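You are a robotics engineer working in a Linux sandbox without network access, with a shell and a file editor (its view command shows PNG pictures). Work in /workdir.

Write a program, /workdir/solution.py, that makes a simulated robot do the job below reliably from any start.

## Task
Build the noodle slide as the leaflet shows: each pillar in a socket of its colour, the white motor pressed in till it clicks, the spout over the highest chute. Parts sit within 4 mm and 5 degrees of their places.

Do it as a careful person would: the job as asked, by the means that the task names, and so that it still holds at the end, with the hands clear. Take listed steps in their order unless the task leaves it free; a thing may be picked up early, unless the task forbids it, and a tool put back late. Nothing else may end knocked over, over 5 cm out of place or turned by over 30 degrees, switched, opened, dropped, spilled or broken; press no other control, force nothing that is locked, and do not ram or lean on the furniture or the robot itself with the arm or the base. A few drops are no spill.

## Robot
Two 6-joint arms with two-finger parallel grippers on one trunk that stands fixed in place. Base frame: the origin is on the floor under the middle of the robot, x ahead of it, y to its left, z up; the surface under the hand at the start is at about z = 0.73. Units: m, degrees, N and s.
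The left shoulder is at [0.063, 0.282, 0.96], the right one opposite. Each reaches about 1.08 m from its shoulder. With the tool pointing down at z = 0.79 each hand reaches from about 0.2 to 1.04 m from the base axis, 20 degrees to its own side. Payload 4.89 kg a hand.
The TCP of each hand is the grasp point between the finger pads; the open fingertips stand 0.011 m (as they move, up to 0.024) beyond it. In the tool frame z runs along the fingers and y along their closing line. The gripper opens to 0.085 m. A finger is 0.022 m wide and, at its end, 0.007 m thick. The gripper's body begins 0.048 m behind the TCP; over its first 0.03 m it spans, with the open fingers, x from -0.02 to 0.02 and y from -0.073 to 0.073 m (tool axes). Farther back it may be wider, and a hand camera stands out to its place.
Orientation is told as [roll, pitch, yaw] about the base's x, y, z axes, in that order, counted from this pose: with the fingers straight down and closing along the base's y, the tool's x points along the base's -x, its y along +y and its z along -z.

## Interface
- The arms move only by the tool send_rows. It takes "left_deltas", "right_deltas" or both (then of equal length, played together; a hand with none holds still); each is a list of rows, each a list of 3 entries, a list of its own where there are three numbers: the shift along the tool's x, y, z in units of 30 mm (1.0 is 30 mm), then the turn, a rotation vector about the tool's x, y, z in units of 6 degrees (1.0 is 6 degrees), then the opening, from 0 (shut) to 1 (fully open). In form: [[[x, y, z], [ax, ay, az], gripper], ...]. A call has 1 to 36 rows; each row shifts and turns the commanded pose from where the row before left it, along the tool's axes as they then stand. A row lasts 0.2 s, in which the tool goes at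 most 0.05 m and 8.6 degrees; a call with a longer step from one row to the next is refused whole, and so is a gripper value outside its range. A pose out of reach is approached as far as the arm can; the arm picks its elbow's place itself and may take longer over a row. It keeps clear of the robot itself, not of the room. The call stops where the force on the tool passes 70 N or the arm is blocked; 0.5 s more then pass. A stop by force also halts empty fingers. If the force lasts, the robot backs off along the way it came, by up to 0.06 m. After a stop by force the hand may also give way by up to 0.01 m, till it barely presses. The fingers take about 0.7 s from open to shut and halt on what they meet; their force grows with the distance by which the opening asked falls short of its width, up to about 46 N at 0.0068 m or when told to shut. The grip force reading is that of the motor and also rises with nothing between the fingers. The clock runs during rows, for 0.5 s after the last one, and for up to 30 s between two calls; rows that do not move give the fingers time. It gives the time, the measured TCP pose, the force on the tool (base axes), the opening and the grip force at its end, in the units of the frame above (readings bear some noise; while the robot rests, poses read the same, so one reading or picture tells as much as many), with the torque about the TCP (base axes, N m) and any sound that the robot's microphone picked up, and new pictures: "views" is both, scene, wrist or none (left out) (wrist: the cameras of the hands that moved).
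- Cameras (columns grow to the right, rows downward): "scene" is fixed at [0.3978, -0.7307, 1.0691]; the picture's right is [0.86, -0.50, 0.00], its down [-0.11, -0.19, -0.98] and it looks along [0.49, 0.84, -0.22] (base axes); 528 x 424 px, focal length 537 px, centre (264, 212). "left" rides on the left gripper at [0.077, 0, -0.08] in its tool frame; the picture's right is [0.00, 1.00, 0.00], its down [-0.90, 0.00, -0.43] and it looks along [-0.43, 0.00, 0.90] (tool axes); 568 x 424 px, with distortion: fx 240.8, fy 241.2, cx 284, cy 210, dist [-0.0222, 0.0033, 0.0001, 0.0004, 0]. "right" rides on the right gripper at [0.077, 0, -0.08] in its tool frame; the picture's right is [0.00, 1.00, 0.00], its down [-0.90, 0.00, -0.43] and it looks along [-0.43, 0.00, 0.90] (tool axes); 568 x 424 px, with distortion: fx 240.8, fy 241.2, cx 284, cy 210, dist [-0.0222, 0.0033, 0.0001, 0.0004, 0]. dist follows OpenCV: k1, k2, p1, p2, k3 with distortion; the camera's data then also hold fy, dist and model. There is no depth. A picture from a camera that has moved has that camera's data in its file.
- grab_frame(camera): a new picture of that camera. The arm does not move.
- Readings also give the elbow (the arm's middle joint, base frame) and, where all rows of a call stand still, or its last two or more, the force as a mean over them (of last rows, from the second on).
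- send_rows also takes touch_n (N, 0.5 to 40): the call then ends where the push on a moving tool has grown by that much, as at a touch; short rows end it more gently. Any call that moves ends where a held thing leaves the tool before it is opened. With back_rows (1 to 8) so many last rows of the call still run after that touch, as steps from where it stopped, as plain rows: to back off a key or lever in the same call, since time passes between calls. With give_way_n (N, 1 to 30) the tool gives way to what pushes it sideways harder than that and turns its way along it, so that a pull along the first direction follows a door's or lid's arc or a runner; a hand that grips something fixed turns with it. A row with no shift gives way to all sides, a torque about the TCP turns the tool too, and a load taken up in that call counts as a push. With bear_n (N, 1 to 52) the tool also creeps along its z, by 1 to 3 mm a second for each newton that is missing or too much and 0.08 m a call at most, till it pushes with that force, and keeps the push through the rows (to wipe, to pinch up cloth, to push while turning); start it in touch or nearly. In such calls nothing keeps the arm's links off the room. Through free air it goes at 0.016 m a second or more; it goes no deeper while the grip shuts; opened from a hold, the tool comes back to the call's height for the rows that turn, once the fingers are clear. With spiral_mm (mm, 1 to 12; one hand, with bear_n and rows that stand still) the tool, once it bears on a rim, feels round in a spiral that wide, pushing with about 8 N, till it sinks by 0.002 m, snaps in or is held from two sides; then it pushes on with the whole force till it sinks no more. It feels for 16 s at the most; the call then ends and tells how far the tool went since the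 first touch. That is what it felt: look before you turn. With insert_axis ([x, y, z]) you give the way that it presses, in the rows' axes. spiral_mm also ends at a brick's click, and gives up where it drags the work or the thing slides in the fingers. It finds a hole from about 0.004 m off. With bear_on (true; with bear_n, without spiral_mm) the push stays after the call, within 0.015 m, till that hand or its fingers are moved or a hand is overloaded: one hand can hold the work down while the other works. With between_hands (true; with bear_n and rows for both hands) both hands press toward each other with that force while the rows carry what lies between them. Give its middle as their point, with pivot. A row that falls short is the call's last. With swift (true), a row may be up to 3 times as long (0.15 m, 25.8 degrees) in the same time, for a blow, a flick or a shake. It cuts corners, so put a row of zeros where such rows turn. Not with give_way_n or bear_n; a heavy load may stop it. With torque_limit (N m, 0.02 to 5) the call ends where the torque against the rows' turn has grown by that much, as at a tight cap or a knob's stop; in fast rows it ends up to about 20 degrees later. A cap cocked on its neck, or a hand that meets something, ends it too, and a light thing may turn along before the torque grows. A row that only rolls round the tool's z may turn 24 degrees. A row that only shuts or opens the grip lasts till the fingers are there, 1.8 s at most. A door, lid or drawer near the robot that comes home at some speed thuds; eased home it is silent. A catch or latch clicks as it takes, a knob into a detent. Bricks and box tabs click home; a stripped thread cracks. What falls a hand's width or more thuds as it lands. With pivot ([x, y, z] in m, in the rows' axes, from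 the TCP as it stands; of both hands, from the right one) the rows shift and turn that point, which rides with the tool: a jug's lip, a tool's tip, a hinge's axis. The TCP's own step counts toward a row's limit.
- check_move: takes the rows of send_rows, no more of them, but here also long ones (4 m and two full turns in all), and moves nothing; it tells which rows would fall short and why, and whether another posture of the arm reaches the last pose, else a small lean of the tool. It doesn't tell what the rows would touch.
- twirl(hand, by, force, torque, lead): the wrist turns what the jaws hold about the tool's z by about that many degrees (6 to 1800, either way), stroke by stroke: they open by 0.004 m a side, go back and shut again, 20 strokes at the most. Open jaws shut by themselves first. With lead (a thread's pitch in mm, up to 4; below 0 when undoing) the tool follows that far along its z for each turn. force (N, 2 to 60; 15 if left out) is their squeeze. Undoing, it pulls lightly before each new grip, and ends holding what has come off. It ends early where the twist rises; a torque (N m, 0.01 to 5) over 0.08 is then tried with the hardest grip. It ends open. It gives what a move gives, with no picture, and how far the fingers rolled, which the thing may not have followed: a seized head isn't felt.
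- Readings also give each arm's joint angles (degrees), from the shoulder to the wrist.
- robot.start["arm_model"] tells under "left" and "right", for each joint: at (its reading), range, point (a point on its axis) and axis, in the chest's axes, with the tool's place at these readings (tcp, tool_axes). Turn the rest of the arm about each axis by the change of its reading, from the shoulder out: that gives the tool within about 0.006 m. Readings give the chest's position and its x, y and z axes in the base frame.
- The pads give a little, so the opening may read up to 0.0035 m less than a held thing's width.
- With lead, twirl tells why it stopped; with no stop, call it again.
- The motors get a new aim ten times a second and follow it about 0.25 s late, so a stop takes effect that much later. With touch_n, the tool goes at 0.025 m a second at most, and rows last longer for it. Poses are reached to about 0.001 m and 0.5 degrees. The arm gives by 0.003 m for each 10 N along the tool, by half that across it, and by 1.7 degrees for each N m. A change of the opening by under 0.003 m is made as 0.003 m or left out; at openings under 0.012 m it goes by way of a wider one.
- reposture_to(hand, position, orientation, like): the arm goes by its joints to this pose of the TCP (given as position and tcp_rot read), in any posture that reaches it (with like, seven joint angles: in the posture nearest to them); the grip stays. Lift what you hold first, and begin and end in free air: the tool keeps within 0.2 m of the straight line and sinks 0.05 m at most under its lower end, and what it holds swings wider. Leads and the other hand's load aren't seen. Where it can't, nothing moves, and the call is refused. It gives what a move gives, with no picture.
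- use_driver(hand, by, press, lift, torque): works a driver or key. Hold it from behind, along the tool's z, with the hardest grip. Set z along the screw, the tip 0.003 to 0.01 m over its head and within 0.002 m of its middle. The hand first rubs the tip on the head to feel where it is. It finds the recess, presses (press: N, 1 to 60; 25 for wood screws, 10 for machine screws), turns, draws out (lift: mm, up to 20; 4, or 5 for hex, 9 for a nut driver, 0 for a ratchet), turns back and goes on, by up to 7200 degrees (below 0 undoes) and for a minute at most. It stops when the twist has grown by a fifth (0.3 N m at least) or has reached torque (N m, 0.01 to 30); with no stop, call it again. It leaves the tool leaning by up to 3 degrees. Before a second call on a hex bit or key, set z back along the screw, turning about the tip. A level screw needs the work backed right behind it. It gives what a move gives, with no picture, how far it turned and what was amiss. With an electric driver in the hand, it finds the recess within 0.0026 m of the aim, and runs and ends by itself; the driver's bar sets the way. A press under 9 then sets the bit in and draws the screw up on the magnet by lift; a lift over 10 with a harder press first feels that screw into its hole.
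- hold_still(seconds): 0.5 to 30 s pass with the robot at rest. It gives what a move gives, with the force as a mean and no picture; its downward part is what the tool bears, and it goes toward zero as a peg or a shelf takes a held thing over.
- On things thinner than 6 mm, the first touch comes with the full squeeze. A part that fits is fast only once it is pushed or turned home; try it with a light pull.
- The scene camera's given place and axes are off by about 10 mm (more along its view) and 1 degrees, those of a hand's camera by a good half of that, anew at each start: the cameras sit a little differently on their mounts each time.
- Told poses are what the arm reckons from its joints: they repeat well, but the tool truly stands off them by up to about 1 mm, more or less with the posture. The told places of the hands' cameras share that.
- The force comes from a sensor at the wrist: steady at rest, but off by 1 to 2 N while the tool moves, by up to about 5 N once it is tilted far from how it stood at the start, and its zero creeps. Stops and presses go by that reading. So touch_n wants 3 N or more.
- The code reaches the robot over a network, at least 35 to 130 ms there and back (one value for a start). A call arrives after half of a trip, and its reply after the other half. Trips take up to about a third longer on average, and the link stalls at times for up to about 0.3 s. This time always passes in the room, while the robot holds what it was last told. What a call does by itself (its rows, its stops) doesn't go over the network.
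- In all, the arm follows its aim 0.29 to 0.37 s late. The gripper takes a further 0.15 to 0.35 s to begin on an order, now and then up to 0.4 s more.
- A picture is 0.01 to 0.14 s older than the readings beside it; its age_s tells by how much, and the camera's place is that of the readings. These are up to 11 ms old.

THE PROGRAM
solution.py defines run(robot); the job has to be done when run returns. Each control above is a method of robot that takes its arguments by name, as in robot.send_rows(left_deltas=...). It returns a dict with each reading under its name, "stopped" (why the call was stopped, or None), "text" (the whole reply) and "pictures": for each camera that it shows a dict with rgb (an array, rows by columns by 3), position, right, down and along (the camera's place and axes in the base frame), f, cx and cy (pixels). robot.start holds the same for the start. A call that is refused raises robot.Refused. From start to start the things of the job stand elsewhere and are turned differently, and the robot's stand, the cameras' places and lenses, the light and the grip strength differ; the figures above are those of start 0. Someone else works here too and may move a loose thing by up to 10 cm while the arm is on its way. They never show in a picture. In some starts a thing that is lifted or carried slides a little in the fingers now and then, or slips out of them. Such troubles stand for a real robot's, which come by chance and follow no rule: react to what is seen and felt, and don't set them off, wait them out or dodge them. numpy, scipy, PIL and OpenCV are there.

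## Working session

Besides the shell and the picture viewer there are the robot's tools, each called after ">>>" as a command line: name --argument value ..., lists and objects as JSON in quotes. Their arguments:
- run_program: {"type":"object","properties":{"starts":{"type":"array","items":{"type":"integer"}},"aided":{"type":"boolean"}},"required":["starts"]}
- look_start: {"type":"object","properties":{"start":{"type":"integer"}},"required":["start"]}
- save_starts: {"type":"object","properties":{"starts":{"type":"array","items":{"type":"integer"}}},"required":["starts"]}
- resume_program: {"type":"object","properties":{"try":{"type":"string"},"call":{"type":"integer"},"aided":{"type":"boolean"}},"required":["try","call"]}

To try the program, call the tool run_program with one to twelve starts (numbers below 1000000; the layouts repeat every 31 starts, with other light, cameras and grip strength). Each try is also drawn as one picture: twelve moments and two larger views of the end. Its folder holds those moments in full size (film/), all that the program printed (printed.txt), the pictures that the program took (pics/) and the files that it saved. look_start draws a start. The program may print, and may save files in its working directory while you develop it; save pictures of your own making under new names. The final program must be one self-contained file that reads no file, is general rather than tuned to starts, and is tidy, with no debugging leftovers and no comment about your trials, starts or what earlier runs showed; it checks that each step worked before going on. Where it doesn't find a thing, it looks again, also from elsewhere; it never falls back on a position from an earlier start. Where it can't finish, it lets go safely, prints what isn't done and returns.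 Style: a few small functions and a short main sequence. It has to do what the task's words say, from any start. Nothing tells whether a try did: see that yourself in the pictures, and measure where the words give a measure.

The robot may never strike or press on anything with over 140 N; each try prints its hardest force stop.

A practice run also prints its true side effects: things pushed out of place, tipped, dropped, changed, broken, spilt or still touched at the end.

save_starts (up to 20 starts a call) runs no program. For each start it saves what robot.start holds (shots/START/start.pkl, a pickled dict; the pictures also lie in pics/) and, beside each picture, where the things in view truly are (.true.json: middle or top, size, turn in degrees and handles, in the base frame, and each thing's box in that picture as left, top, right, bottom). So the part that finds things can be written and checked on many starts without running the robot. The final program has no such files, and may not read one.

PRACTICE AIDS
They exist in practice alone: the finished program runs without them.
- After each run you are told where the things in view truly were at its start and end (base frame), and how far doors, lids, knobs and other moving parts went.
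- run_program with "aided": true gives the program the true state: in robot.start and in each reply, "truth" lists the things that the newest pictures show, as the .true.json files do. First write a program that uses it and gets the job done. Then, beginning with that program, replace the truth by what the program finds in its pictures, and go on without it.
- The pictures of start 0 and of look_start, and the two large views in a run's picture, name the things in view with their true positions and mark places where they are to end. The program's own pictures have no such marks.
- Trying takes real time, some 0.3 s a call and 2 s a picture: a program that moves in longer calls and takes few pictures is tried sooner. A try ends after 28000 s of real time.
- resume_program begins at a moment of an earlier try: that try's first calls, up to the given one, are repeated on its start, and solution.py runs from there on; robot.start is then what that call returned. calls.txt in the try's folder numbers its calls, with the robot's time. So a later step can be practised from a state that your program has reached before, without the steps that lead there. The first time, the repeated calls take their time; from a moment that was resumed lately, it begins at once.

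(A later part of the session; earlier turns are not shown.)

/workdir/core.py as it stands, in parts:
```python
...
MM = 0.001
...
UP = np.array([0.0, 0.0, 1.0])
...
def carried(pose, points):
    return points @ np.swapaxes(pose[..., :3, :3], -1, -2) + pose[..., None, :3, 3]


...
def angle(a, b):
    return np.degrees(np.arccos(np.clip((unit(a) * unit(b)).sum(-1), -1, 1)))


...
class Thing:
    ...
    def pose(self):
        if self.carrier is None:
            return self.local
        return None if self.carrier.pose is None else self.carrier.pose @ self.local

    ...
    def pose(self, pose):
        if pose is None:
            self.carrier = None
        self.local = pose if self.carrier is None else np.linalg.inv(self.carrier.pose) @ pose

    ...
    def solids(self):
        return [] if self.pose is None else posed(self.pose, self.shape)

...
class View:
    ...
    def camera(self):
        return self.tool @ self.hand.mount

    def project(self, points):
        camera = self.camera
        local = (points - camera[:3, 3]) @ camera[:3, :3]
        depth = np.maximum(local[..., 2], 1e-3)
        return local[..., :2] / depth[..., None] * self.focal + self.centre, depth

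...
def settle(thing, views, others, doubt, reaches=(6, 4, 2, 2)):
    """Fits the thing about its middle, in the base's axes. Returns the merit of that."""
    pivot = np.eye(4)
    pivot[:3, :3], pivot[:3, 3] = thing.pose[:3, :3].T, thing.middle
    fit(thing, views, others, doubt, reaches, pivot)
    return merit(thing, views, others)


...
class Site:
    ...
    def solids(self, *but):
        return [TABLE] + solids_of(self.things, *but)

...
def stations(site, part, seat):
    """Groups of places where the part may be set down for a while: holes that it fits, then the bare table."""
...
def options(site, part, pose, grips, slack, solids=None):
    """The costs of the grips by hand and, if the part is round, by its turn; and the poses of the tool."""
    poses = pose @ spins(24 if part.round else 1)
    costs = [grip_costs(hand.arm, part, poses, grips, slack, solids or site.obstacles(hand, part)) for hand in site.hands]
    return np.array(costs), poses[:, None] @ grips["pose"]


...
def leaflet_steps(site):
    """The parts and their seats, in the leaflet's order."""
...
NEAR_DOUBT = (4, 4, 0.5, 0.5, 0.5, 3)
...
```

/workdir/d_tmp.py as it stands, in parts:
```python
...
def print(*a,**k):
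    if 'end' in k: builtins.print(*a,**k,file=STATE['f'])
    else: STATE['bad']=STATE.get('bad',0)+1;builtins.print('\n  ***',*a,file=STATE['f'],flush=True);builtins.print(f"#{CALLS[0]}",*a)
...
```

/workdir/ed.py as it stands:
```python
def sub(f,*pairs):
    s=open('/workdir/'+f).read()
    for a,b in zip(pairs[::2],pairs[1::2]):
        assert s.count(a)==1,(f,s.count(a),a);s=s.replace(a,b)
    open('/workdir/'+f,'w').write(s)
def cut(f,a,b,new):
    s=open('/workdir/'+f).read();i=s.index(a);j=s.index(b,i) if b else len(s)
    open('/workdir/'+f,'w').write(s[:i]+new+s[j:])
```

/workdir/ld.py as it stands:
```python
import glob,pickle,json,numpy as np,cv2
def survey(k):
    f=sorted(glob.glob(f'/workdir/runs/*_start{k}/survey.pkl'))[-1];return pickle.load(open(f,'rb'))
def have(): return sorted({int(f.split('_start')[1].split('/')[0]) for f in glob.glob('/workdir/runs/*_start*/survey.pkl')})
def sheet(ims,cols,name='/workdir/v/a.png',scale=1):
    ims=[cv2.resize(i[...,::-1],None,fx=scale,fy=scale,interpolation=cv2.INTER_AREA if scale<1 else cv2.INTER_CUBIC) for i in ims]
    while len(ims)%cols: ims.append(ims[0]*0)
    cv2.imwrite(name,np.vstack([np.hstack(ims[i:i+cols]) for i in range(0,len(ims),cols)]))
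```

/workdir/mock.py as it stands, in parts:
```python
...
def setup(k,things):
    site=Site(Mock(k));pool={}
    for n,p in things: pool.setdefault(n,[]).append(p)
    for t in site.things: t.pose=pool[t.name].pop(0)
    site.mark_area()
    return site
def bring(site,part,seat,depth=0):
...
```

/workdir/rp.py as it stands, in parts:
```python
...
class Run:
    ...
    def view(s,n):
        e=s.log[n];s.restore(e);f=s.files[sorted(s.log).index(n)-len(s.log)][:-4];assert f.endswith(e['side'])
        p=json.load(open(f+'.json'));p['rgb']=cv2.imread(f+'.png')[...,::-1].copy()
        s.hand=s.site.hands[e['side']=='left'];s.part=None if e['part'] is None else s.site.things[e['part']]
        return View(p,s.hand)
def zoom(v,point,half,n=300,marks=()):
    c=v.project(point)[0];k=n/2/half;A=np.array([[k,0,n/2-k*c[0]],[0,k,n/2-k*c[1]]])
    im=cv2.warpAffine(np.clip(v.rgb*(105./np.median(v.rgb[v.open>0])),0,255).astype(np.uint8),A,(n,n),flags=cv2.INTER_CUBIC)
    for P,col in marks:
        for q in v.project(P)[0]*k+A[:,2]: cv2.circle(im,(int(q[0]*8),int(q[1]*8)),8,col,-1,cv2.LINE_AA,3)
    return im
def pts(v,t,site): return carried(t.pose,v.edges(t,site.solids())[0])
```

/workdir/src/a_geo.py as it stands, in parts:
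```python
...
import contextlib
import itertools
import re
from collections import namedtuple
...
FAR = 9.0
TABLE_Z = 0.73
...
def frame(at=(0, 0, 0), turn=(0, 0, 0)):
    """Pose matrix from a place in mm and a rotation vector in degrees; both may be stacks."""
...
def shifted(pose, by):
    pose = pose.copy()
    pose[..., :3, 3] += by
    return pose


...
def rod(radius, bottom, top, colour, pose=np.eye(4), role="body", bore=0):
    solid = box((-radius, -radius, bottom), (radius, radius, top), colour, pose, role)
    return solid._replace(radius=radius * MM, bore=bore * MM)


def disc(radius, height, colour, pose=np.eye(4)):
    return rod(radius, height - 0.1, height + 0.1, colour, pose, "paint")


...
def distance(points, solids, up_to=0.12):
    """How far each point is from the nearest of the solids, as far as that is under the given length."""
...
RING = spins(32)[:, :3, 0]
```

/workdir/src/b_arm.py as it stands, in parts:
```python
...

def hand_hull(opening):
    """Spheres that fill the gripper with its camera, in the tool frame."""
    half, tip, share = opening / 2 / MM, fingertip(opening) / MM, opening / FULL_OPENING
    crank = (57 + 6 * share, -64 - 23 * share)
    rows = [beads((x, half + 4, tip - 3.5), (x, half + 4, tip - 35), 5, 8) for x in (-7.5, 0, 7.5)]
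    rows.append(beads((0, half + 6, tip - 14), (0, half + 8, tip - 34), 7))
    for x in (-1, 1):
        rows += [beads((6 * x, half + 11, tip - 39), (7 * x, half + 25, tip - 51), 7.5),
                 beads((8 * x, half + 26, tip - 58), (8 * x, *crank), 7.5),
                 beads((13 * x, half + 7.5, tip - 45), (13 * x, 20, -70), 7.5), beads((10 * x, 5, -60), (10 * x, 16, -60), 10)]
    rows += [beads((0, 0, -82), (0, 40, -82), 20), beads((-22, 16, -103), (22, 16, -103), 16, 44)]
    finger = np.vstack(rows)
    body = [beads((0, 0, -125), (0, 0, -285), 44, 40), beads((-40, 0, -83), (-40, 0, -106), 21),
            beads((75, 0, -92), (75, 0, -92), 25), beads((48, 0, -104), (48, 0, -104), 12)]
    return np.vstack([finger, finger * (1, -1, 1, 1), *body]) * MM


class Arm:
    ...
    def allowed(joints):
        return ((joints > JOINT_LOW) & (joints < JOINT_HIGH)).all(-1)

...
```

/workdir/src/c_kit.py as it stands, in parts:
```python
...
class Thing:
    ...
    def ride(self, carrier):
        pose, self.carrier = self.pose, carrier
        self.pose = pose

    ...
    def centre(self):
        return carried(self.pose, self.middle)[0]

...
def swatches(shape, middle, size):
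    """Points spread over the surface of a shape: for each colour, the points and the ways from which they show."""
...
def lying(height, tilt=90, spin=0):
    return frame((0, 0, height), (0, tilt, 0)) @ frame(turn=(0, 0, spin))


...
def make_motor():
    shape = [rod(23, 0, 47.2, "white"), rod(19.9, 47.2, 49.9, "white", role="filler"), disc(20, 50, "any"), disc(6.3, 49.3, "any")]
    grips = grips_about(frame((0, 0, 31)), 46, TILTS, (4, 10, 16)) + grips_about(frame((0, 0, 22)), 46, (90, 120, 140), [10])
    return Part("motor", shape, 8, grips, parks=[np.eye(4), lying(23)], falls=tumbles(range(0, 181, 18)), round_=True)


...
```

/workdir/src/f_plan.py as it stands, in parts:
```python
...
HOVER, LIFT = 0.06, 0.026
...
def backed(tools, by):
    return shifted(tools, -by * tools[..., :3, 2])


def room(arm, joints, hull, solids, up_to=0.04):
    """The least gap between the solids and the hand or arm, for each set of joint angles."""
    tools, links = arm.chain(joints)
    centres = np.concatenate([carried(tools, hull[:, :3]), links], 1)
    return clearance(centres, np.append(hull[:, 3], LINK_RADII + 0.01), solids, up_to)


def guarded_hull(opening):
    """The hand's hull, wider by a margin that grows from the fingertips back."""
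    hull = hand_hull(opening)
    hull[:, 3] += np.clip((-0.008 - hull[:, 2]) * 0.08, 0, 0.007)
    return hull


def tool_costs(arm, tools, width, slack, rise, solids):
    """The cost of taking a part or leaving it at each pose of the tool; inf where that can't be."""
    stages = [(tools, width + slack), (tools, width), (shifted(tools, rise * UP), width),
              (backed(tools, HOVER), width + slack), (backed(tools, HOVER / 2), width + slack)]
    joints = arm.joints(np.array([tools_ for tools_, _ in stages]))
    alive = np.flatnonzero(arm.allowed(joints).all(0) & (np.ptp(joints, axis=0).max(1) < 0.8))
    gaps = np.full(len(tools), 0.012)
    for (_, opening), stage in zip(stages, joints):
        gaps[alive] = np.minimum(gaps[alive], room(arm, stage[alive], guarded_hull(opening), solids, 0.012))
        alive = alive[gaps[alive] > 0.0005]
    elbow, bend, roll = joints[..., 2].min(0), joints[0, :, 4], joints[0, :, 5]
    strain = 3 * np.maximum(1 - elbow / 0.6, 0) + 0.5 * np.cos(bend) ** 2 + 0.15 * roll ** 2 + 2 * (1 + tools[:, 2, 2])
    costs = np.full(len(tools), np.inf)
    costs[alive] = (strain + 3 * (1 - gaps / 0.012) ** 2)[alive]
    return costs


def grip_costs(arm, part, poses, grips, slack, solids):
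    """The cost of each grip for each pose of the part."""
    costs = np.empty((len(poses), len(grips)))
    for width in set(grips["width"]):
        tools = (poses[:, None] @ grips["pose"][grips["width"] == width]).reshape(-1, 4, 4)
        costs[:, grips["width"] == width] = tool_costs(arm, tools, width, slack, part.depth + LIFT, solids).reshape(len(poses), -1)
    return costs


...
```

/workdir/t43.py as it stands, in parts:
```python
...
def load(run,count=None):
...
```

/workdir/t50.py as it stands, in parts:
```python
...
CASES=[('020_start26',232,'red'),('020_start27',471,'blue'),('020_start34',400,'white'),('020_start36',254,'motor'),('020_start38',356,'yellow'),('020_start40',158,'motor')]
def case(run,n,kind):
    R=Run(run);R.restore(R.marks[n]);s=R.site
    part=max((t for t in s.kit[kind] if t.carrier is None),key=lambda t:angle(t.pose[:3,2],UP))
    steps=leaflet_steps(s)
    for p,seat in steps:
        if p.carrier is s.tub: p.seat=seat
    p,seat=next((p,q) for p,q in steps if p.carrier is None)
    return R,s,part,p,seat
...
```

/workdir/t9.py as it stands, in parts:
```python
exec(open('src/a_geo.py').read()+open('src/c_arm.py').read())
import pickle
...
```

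View /workdir/v/a.png

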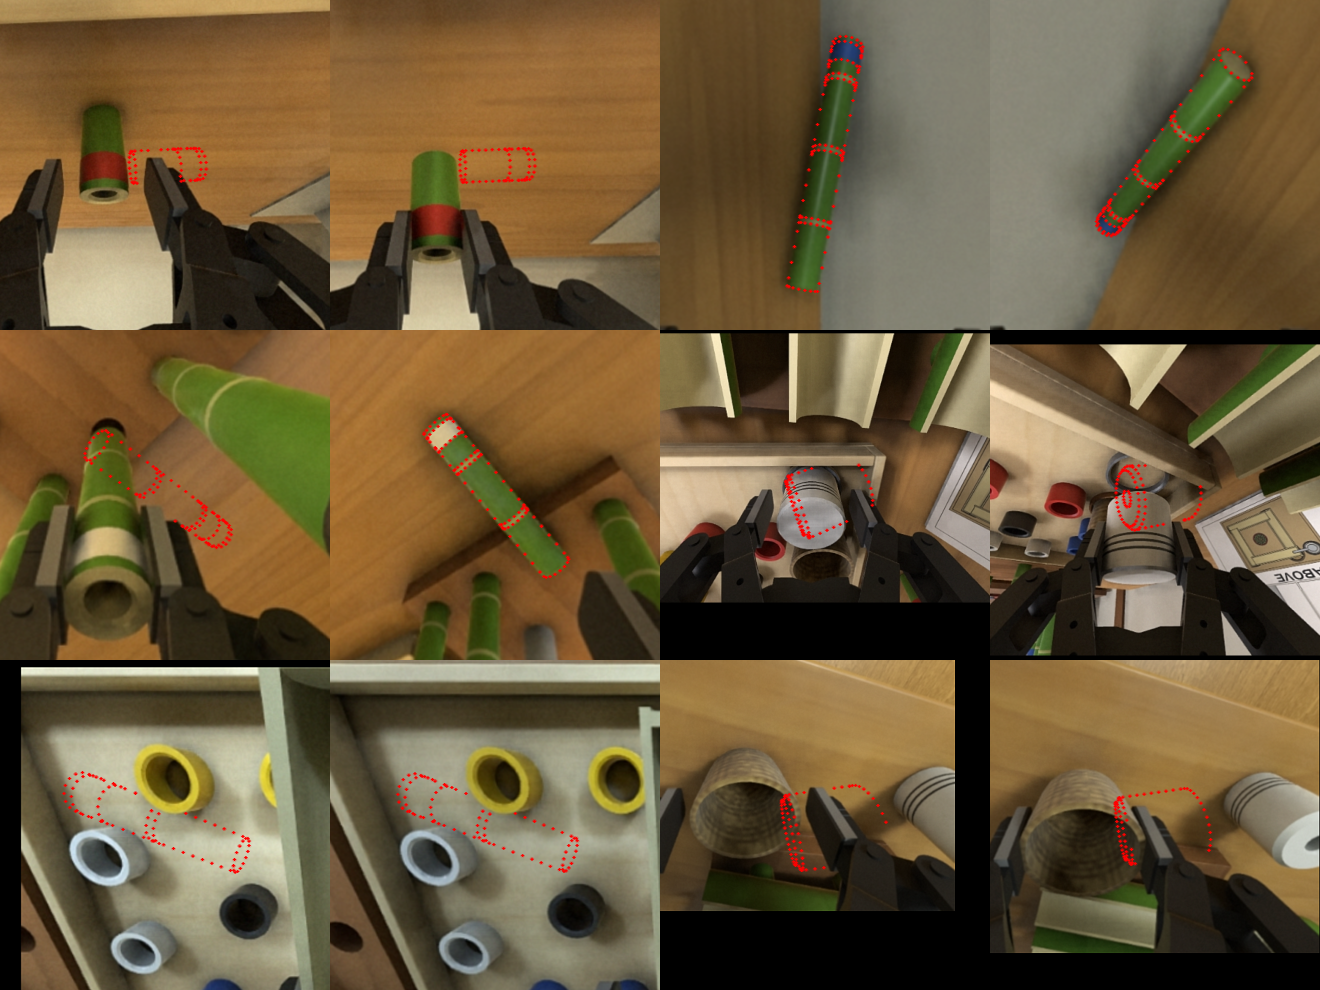

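```bash
cd /workdir && cat > t51.py <<'E'
from rp import *
ims=[]
for run,n in(('020_start26',158),('020_start26',162),('019_start61',65),('020_start32',65),('019_start20',80),('020_start36',92)):
    R=Run(run);v=R.view(n);t=R.part;s=R.site;settle(t,[v],s.solids(t),NEAR_DOUBT)
    ims.append(zoom(v,t.centre,70,400,[(pts(v,t,s),(255,0,0))]))
    eye=carried(np.linalg.inv(t.pose),v.camera[:3,3])[0];b=np.arctan2(eye[1],eye[0]);zs=np.arange(1,46,.5)
    P=np.array([[(.023*np.cos(b+a),.023*np.sin(b+a),z*MM) for a in np.linspace(-.5,.5,9)] for z in zs])
    px=v.project(carried(t.pose,P.reshape(-1,3)))[0].astype(np.float32)
    g=cv2.remap(v.rgb,px[None],None,cv2.INTER_LINEAR)[0].mean(1).reshape(len(zs),-1).mean(1)
    from scipy.signal import find_peaks
    print(run,n,zs[find_peaks(-g,prominence=5)[0]])
sheet(ims,3)
E
python t51.py; cat > t52.py <<'E'
from t50 import *
for c in (CASES[2],CASES[4]):
    R,s,part,p,seat=case(*c)
    tk,tools=options(s,part,part.pose,part.grips,.008);idx=np.argwhere(np.isfinite(tk));print(c,idx.tolist(),[round(angle(part.grips['pose'][g][:3,2],-UP)) for _,_,g in idx])
    for G in stations(s,part,seat):
        ok=[st for st in G[:40] if np.isfinite(options(s,part,st.pose,part.grips[idx[:,2]],.008)[0]).any()]
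        print('  group',len(G),len(ok),[(st.pose[:3,3]*1e3).round() for st in G[::8]][:10])
E
python t52.py
```

```text
020_start26 158 [10.5 14.5 18.5]
020_start26 162 [10.5 14.5 18.5]
019_start61 65 [10.5 14.5 18.5]
020_start32 65 [13.5]
019_start20 80 [10.5]
020_start36 92 [13. 18.]
('020_start34', 400, 'white') [[0, 0, 98], [0, 0, 106], [0, 12, 107]] [90, 115, 115]
  group 5 0 [array([ 824., -386.,  735.])]
  group 10 0 [array([564., 208., 730.]), array([ 984., -112.,  730.])]
  group 48 7 [array([ 911., -173.,  742.]), array([ 921., -263.,  742.]), array([ 931., -353.,  742.]), array([ 921., -443.,  742.]), array([ 831., -123.,  742.]), array([ 981., -113.,  742.])]
('020_start38', 356, 'yellow') [[0, 12, 93], [1, 12, 93]] [90, 90]
  group 3 0 [array([ 726., -436.,  735.])]
  group 10 0 [array([543., 182., 730.]), array([869., 166., 752.])]
  group 56 0 [array([ 975., -188.,  742.]), array([ 985., -278.,  742.]), array([ 975., -368.,  742.]), array([1055., -138.,  742.]), array([ 985., -458.,  742.]), array([ 885., -138.,  742.]), array([525., 372., 742.])]
```

View /workdir/v/a.png

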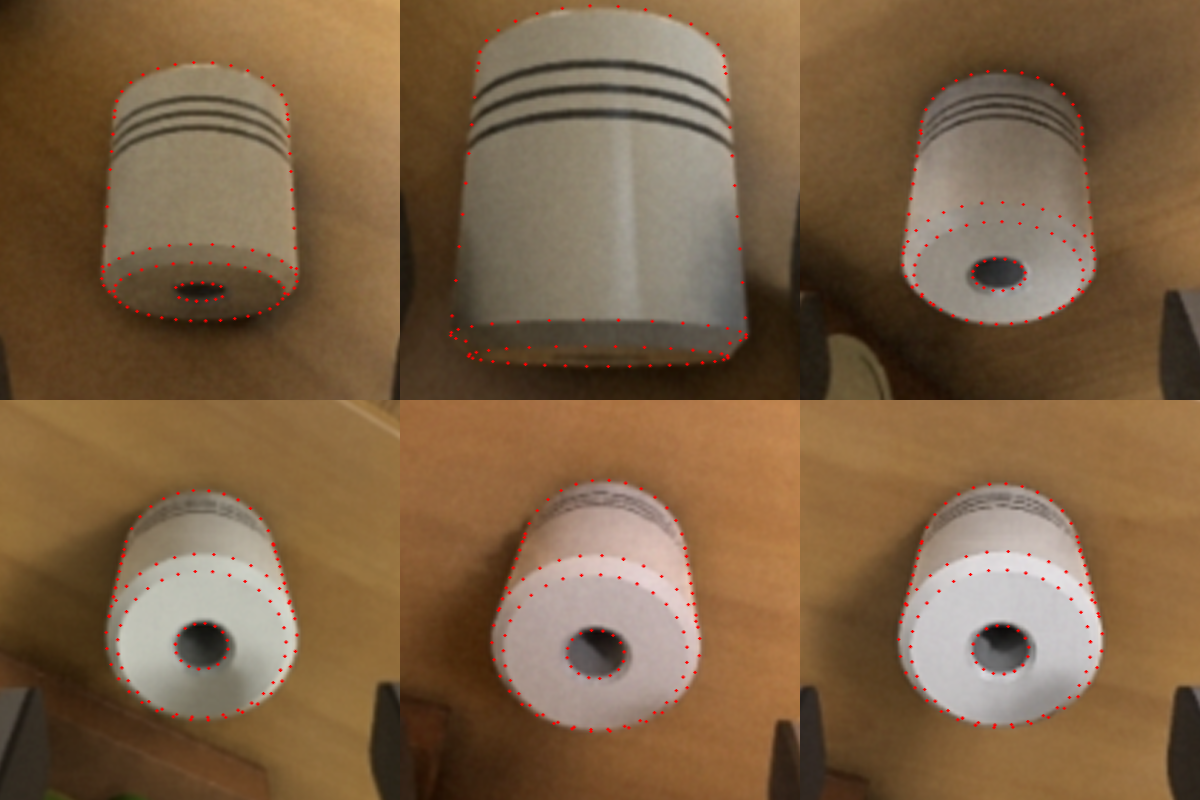

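```bash
cd /workdir && python -c "
import pickle
s=pickle.load(open('shots/0/start.pkl','rb'))
for j in s['arm_model']['right']: print(j, s['arm_model']['right'][j])
"; ls runs/*/lay.pkl | wc -l
```

```text
at [5.95, 11.79, 0.0, 90.37, 102.19, 90.0, 5.88]
range [[-170.0, 170.0], [-95.0, 112.0], [0.0, 0.0], [2.0, 164.0], [-66.0, 273.0], [-170.0, 170.0], [-175.0, 175.0]]
point [[0.06, -0.42, 0.0], [0.0457, -0.2827, 0.0], [0.0457, -0.2827, 0.0], [0.1457, -0.404, 0.416], [0.5268, -0.3643, 0.3335], [0.5137, -0.238, 0.3335], [0.6132, -0.2276, 0.2335]]
axis [[0.0, 0.0, 1.0], [-0.1036, 0.9946, 0.0], [0.0, 0.0, 0.0], [-0.1036, 0.9946, 0.0], [0.1036, -0.9946, 0.0], [-0.9946, -0.1036, -0.0005], [0.0005, 0.0001, -1.0]]
slides [False, False, False, False, False, False, False]
tcp [0.6132, -0.2276, 0.0915]
tool_axes [[-1.0, -0.0012, -0.0005], [-0.0012, 1.0, 0.0001], [0.0005, 0.0001, -1.0]]
42
```

```bash
cd /workdir
cat > t53.py <<'E'
"""Monte Carlo of fallen poses: t53.py first last [kinds]"""
from mock import *
import glob,core
LAY={}
for f in sorted(glob.glob('runs/0[12]*/lay.pkl')):
    k=int(f.split('start')[1].split('/')[0])%31;L=pickle.load(open(f,'rb'))
    if all(p is not None for _,p in L): LAY[k]=L
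KS=sorted(LAY)
def scene(seed,kinds=None):
    r=np.random.default_rng(seed);k=KS[r.integers(len(KS))];site=setup(0,[(n,p.copy()) for n,p in LAY[k]]);steps=leaflet_steps(site)
    while True:
        i=r.integers(19)
        if not kinds or any(x in steps[i][0].name for x in kinds): break
    for g in site.kit.values():
        for t,p in zip(g,sorted([t.pose for t in g],key=lambda p:-p[0,3])): t.pose=p
    for p,seat in steps[:i]: p.pose=seat.pose;p.seat=seat;p.ride(site.tub)
    part,seat=steps[i];a,b=part.centre,seat.pose[:3,3];n=part.name;oth=site.solids(part)
    P=np.vstack([part.points,part.hull[:,:3]]+[x[:,0] for x in part.swatches.values()]+[carried(s.pose,np.vstack([np.clip(s.radius*RING[::2],s.low,s.high)*(1,1,0)+z*UP for z in np.arange(s.low[2],s.high[2],.004)])) for s in part.shape if s.role=='body' and s.radius<FAR and s.high[2]>s.low[2]])
    for _ in range(300):
        if n=='chute': rest=frame(turn=(r.choice([-72,72]),0,0))
        elif n=='spout': rest=part.parks[r.integers(2)]
        elif n=='dish': rest=part.rests[0]
        elif n=='basket': rest=[np.eye(4),lying(0,84),lying(0,180)][r.choice(3,p=[.55,.3,.15])]
        elif n=='motor': rest=[np.eye(4),lying(0),lying(0,180)][r.choice(3,p=[.3,.6,.1])]
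        else: rest=lying(0)
        pose=frame(turn=r.uniform(0,360)*UP)@rest;c=a+r.uniform(0,1)*(b-a)+r.normal(0,.05,3);c[2]=.9
        pose=shifted(pose,c-carried(pose,part.middle)[0])
        if not (site.area.low[:2]-.01<c[:2]).all(): continue
        for _ in range(60):
            d=distance(carried(pose,P),oth).min()
            if d<.0004: break
            pose=shifted(pose,-(d-.0002)*UP)
        Q=carried(pose,P);low=Q[:,2].min()-TABLE_Z
        if low>.045: continue
        touch=Q[distance(Q,oth)<.0025][:,:2];cc=carried(pose,part.middle)[0,:2]
        if low>.002 and not all(((touch-cc)@u[:2]).max()>-.006 for u in RING[::4]): continue
        if part.round and abs(pose[2,2])<.2 and r.random()<.5:
            way=pose[:3,1]*r.choice([-1,1])
            for _ in range(int(r.uniform(0,60))):
                if distance(carried(shifted(pose,.002*way+.001*UP),P),oth).min()<.0005: break
                nxt=shifted(pose,.002*way)
                if distance(carried(nxt,P),oth).min()>.001 or carried(nxt,part.middle)[0,0]<site.area.low[0]: break
                pose=nxt
        break
    part.pose=pose;loc=carried(np.linalg.inv(site.tub.pose),part.centre)[0]
    return site,part,seat,f"{seed} L{k} s{i} {n.split()[0]} {'tub' if (abs(loc[:2])<(.158,.138)).all() else 'open'} z{low*1e3:.0f} t{angle(pose[:3,2],UP):.0f} {(part.centre[:2]*1e3).round()}"
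def trial(seed,kinds=None):
    site,part,seat,d=scene(seed,kinds);t0=time.time()
    try: o=bring(site,part,seat)
    except Trouble as e: o='FAIL'
    print(d,o,f'{time.time()-t0:.0f}s',flush=True)
if __name__=='__main__':
    a=sys.argv[1:]
    for seed in (range(int(a[0]),int(a[1]),int(a[2])) if a[0]!='-' else map(int,a[1:])): trial(seed)
E
cat > mc.sh <<'E'
export OMP_NUM_THREADS=1 OPENBLAS_NUM_THREADS=1; python build.py -
(python t53.py $1 $2 2 > o1.txt 2>&1 & python t53.py $(($1+1)) $2 2 > o2.txt 2>&1; wait); sort -n o1.txt o2.txt > mc.txt; echo fails $(grep -c FAIL mc.txt) of $(wc -l < mc.txt)
E
cat > /tmp/e1.py <<'E'
from ed import *
sub('src/c_kit.py','disc(20, 50, "any"), disc(6.3, 49.3, "any")]','disc(20, 50, "any"), disc(6.3, 49.3, "any"),\n             rod(23, 9.8, 19.2, "any", role="paint"), rod(23, 13.8, 15.2, "any", role="paint")]')
cut('src/f_plan.py','def tool_costs','def grip_costs','''def tool_costs(arm, tools, width, slack, rise, solids):
    """The cost of taking a part or leaving it at each pose of the tool; inf where that can't be."""
    costs, hull = np.full(len(tools), np.inf), guarded_hull(width)
    index = np.flatnonzero((tools[:, 2, :3] @ hull[:, :3].T + tools[:, 2, 3:] - hull[:, 3]).min(1) > TABLE_Z)
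    tools = tools[index]
    stages = [(tools, width + slack), (tools, width), (shifted(tools, rise * UP), width),
              (backed(tools, HOVER), width + slack), (backed(tools, HOVER / 2), width + slack)]
    joints = arm.joints(np.array([tools_ for tools_, _ in stages]))
    alive = np.flatnonzero(arm.allowed(joints).all(0) & (np.ptp(joints, axis=0).max(1) < 0.8))
    gaps = np.full(len(tools), 0.012)
    for (_, opening), stage in zip(stages, joints):
        gaps[alive] = np.minimum(gaps[alive], room(arm, stage[alive], guarded_hull(opening), solids, 0.012))
        alive = alive[gaps[alive] > 0.0005]
    elbow, bend, roll = joints[..., 2].min(0), joints[0, :, 4], joints[0, :, 5]
    strain = 3 * np.maximum(1 - elbow / 0.6, 0) + 0.5 * np.cos(bend) ** 2 + 0.15 * roll ** 2 + 2 * (1 + tools[:, 2, 2])
    costs[index[alive]] = (strain + 3 * (1 - gaps / 0.012) ** 2)[alive]
    return costs


''')
sub('src/b_arm.py','def hand_hull(','@functools.lru_cache\ndef hand_hull(')
sub('src/a_geo.py','import itertools\n','import functools\nimport itertools\n')
sub('src/f_plan.py','    hull = hand_hull(opening)\n    hull[:, 3] +=','    hull = hand_hull(opening).copy()\n    hull[:, 3] +=')
E
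PYTHONPATH=. python /tmp/e1.py; timeout 570 bash mc.sh 0 60; sort -n o1.txt o2.txt
```

```text
fails 5 of 60
0 L27 s12 blue open z29 t90 [908. -17.] FAIL 18s
1 L16 s9 white open z0 t90 [865. -71.] l25/65 2s
2 L27 s4 chute tub z32 t72 [827. 112.] l0/0 1s
3 L26 s1 motor tub z19 t90 [857.  85.] l41/60>table>l7/7 3s
4 L24 s17 black open z29 t90 [ 741. -239.] l25/65 3s
5 L22 s15 riser open z29 t90 [674. -60.] l54/38 3s
6 L15 s10 chute open z20 t72 [706. 370.] l44/33 1s
7 L29 s11 blue tub z36 t90 [ 829. -128.] r30/30 2s
8 L24 s6 yellow open z29 t90 [ 582. -330.] r25/65 2s
9 L15 s16 spout open z29 t90 [ 610. -252.] r42/50 1s
10 L25 s18 dish open z29 t41 [ 721. -217.] r3/38 1s
11 L5 s2 red open z0 t90 [998. -60.] l45/45 1s
12 L20 s4 chute open z32 t72 [883. 220.] WALLl42/30 1s
13 L28 s16 spout open z29 t90 [ 803. -179.] r50/40>black p>l45/45 8s
14 L5 s15 riser tub z29 t90 [882.  24.] FAIL 3s
15 L29 s13 chute open z0 t72 [595.  71.] WALLl57/16 3s
16 L18 s10 chute open z21 t72 [698. 425.] WALLl42/30 1s
17 L24 s16 spout open z29 t90 [ 585. -277.] l50/40>black p>r15/15 10s
18 L28 s7 chute tub z33 t72 [780. 306.] l0/0 1s
19 L20 s7 chute tub z33 t72 [776. 176.] l0/0 1s
20 L28 s5 yellow open z29 t90 [ 772. -248.] l25/65 1s
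21 L11 s14 riser open z29 t90 [ 720. -167.] l22/22 3s
22 L25 s6 yellow open z29 t90 [ 650. -202.] r25/65 1s
23 L0 s13 chute open z22 t72 [702. 362.] l62/10 1s
24 L14 s6 yellow open z29 t90 [ 671. -152.] r25/65 1s
25 L18 s3 red tub z36 t90 [538.  26.] l64/30 1s
26 L27 s9 white open z0 t90 [1075.    1.] FAIL 5s
27 L0 s13 chute open z22 t72 [817. 430.] WALLl57/16 1s
28 L21 s16 spout open z0 t90 [ 529. -437.] r40/50 0s
29 L29 s0 basket open z0 t0 [679. 217.] l0/0 1s
30 L2 s4 chute open z0 t72 [881. 379.] l0/0 1s
31 L19 s17 black open z29 t90 [ 846. -148.] r25/65 3s
32 L28 s3 red tub z36 t90 [743.   2.] l61/30 1s
33 L28 s8 white open z29 t90 [773. -56.] l15/15 1s
34 L1 s0 basket tub z35 t84 [744. 104.] l24/60 1s
35 L2 s6 yellow tub z12 t90 [784.  91.] FAIL 15s
36 L14 s3 red tub z32 t90 [774. 117.] l47/45 1s
37 L5 s13 chute open z0 t72 [650. 354.] WALLl42/30 1s
38 L7 s9 white open z36 t90 [ 808. -233.] r29/65>table>r0/0 9s
39 L30 s9 white open z29 t90 [ 809. -307.] r25/65 1s
40 L19 s13 chute open z20 t72 [684. 400.] l63/18 0s
41 L21 s18 dish open z0 t41 [ 678. -462.] r34/7 0s
42 L2 s14 riser open z29 t90 [845. -24.] l25/65 3s
43 L18 s12 blue open z29 t90 [ 788. -117.] r63/65 3s
44 L22 s2 red open z0 t90 [955.  47.] l45/45 1s
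45 L29 s10 chute open z20 t72 [704. 277.] l15/15 1s
46 L18 s17 black open z29 t90 [ 805. -154.] r25/65>pillar >r0/0 8s
47 L2 s14 riser open z29 t90 [ 815. -131.] l30/30 3s
48 L5 s7 chute tub z29 t72 [792. -29.] l0/0 1s
49 L1 s6 yellow open z0 t90 [ 562. -215.] l25/65 1s
50 L25 s14 riser open z29 t90 [ 695. -243.] r22/22 1s
51 L14 s17 black open z0 t90 [ 945. -191.] r0/90>pillar >r0/0 6s
52 L30 s11 blue open z29 t90 [ 872. -404.] r60/60 2s
53 L25 s0 basket open z36 t84 [537.  -5.] l48/38 1s
54 L11 s4 chute tub z32 t72 [732. 139.] l15/15 1s
55 L30 s15 riser open z29 t90 [ 942. -390.] FAIL 11s
56 L12 s13 chute open z20 t72 [766. 453.] l62/10>chute r>l30/30 2s
57 L1 s12 blue tub z36 t90 [745. -66.] r38/65>pillar >r0/0 7s
58 L18 s5 yellow open z29 t90 [ 528. -153.] r15/15 1s
59 L25 s11 blue open z29 t90 [ 839. -392.] r29/65 3s
```

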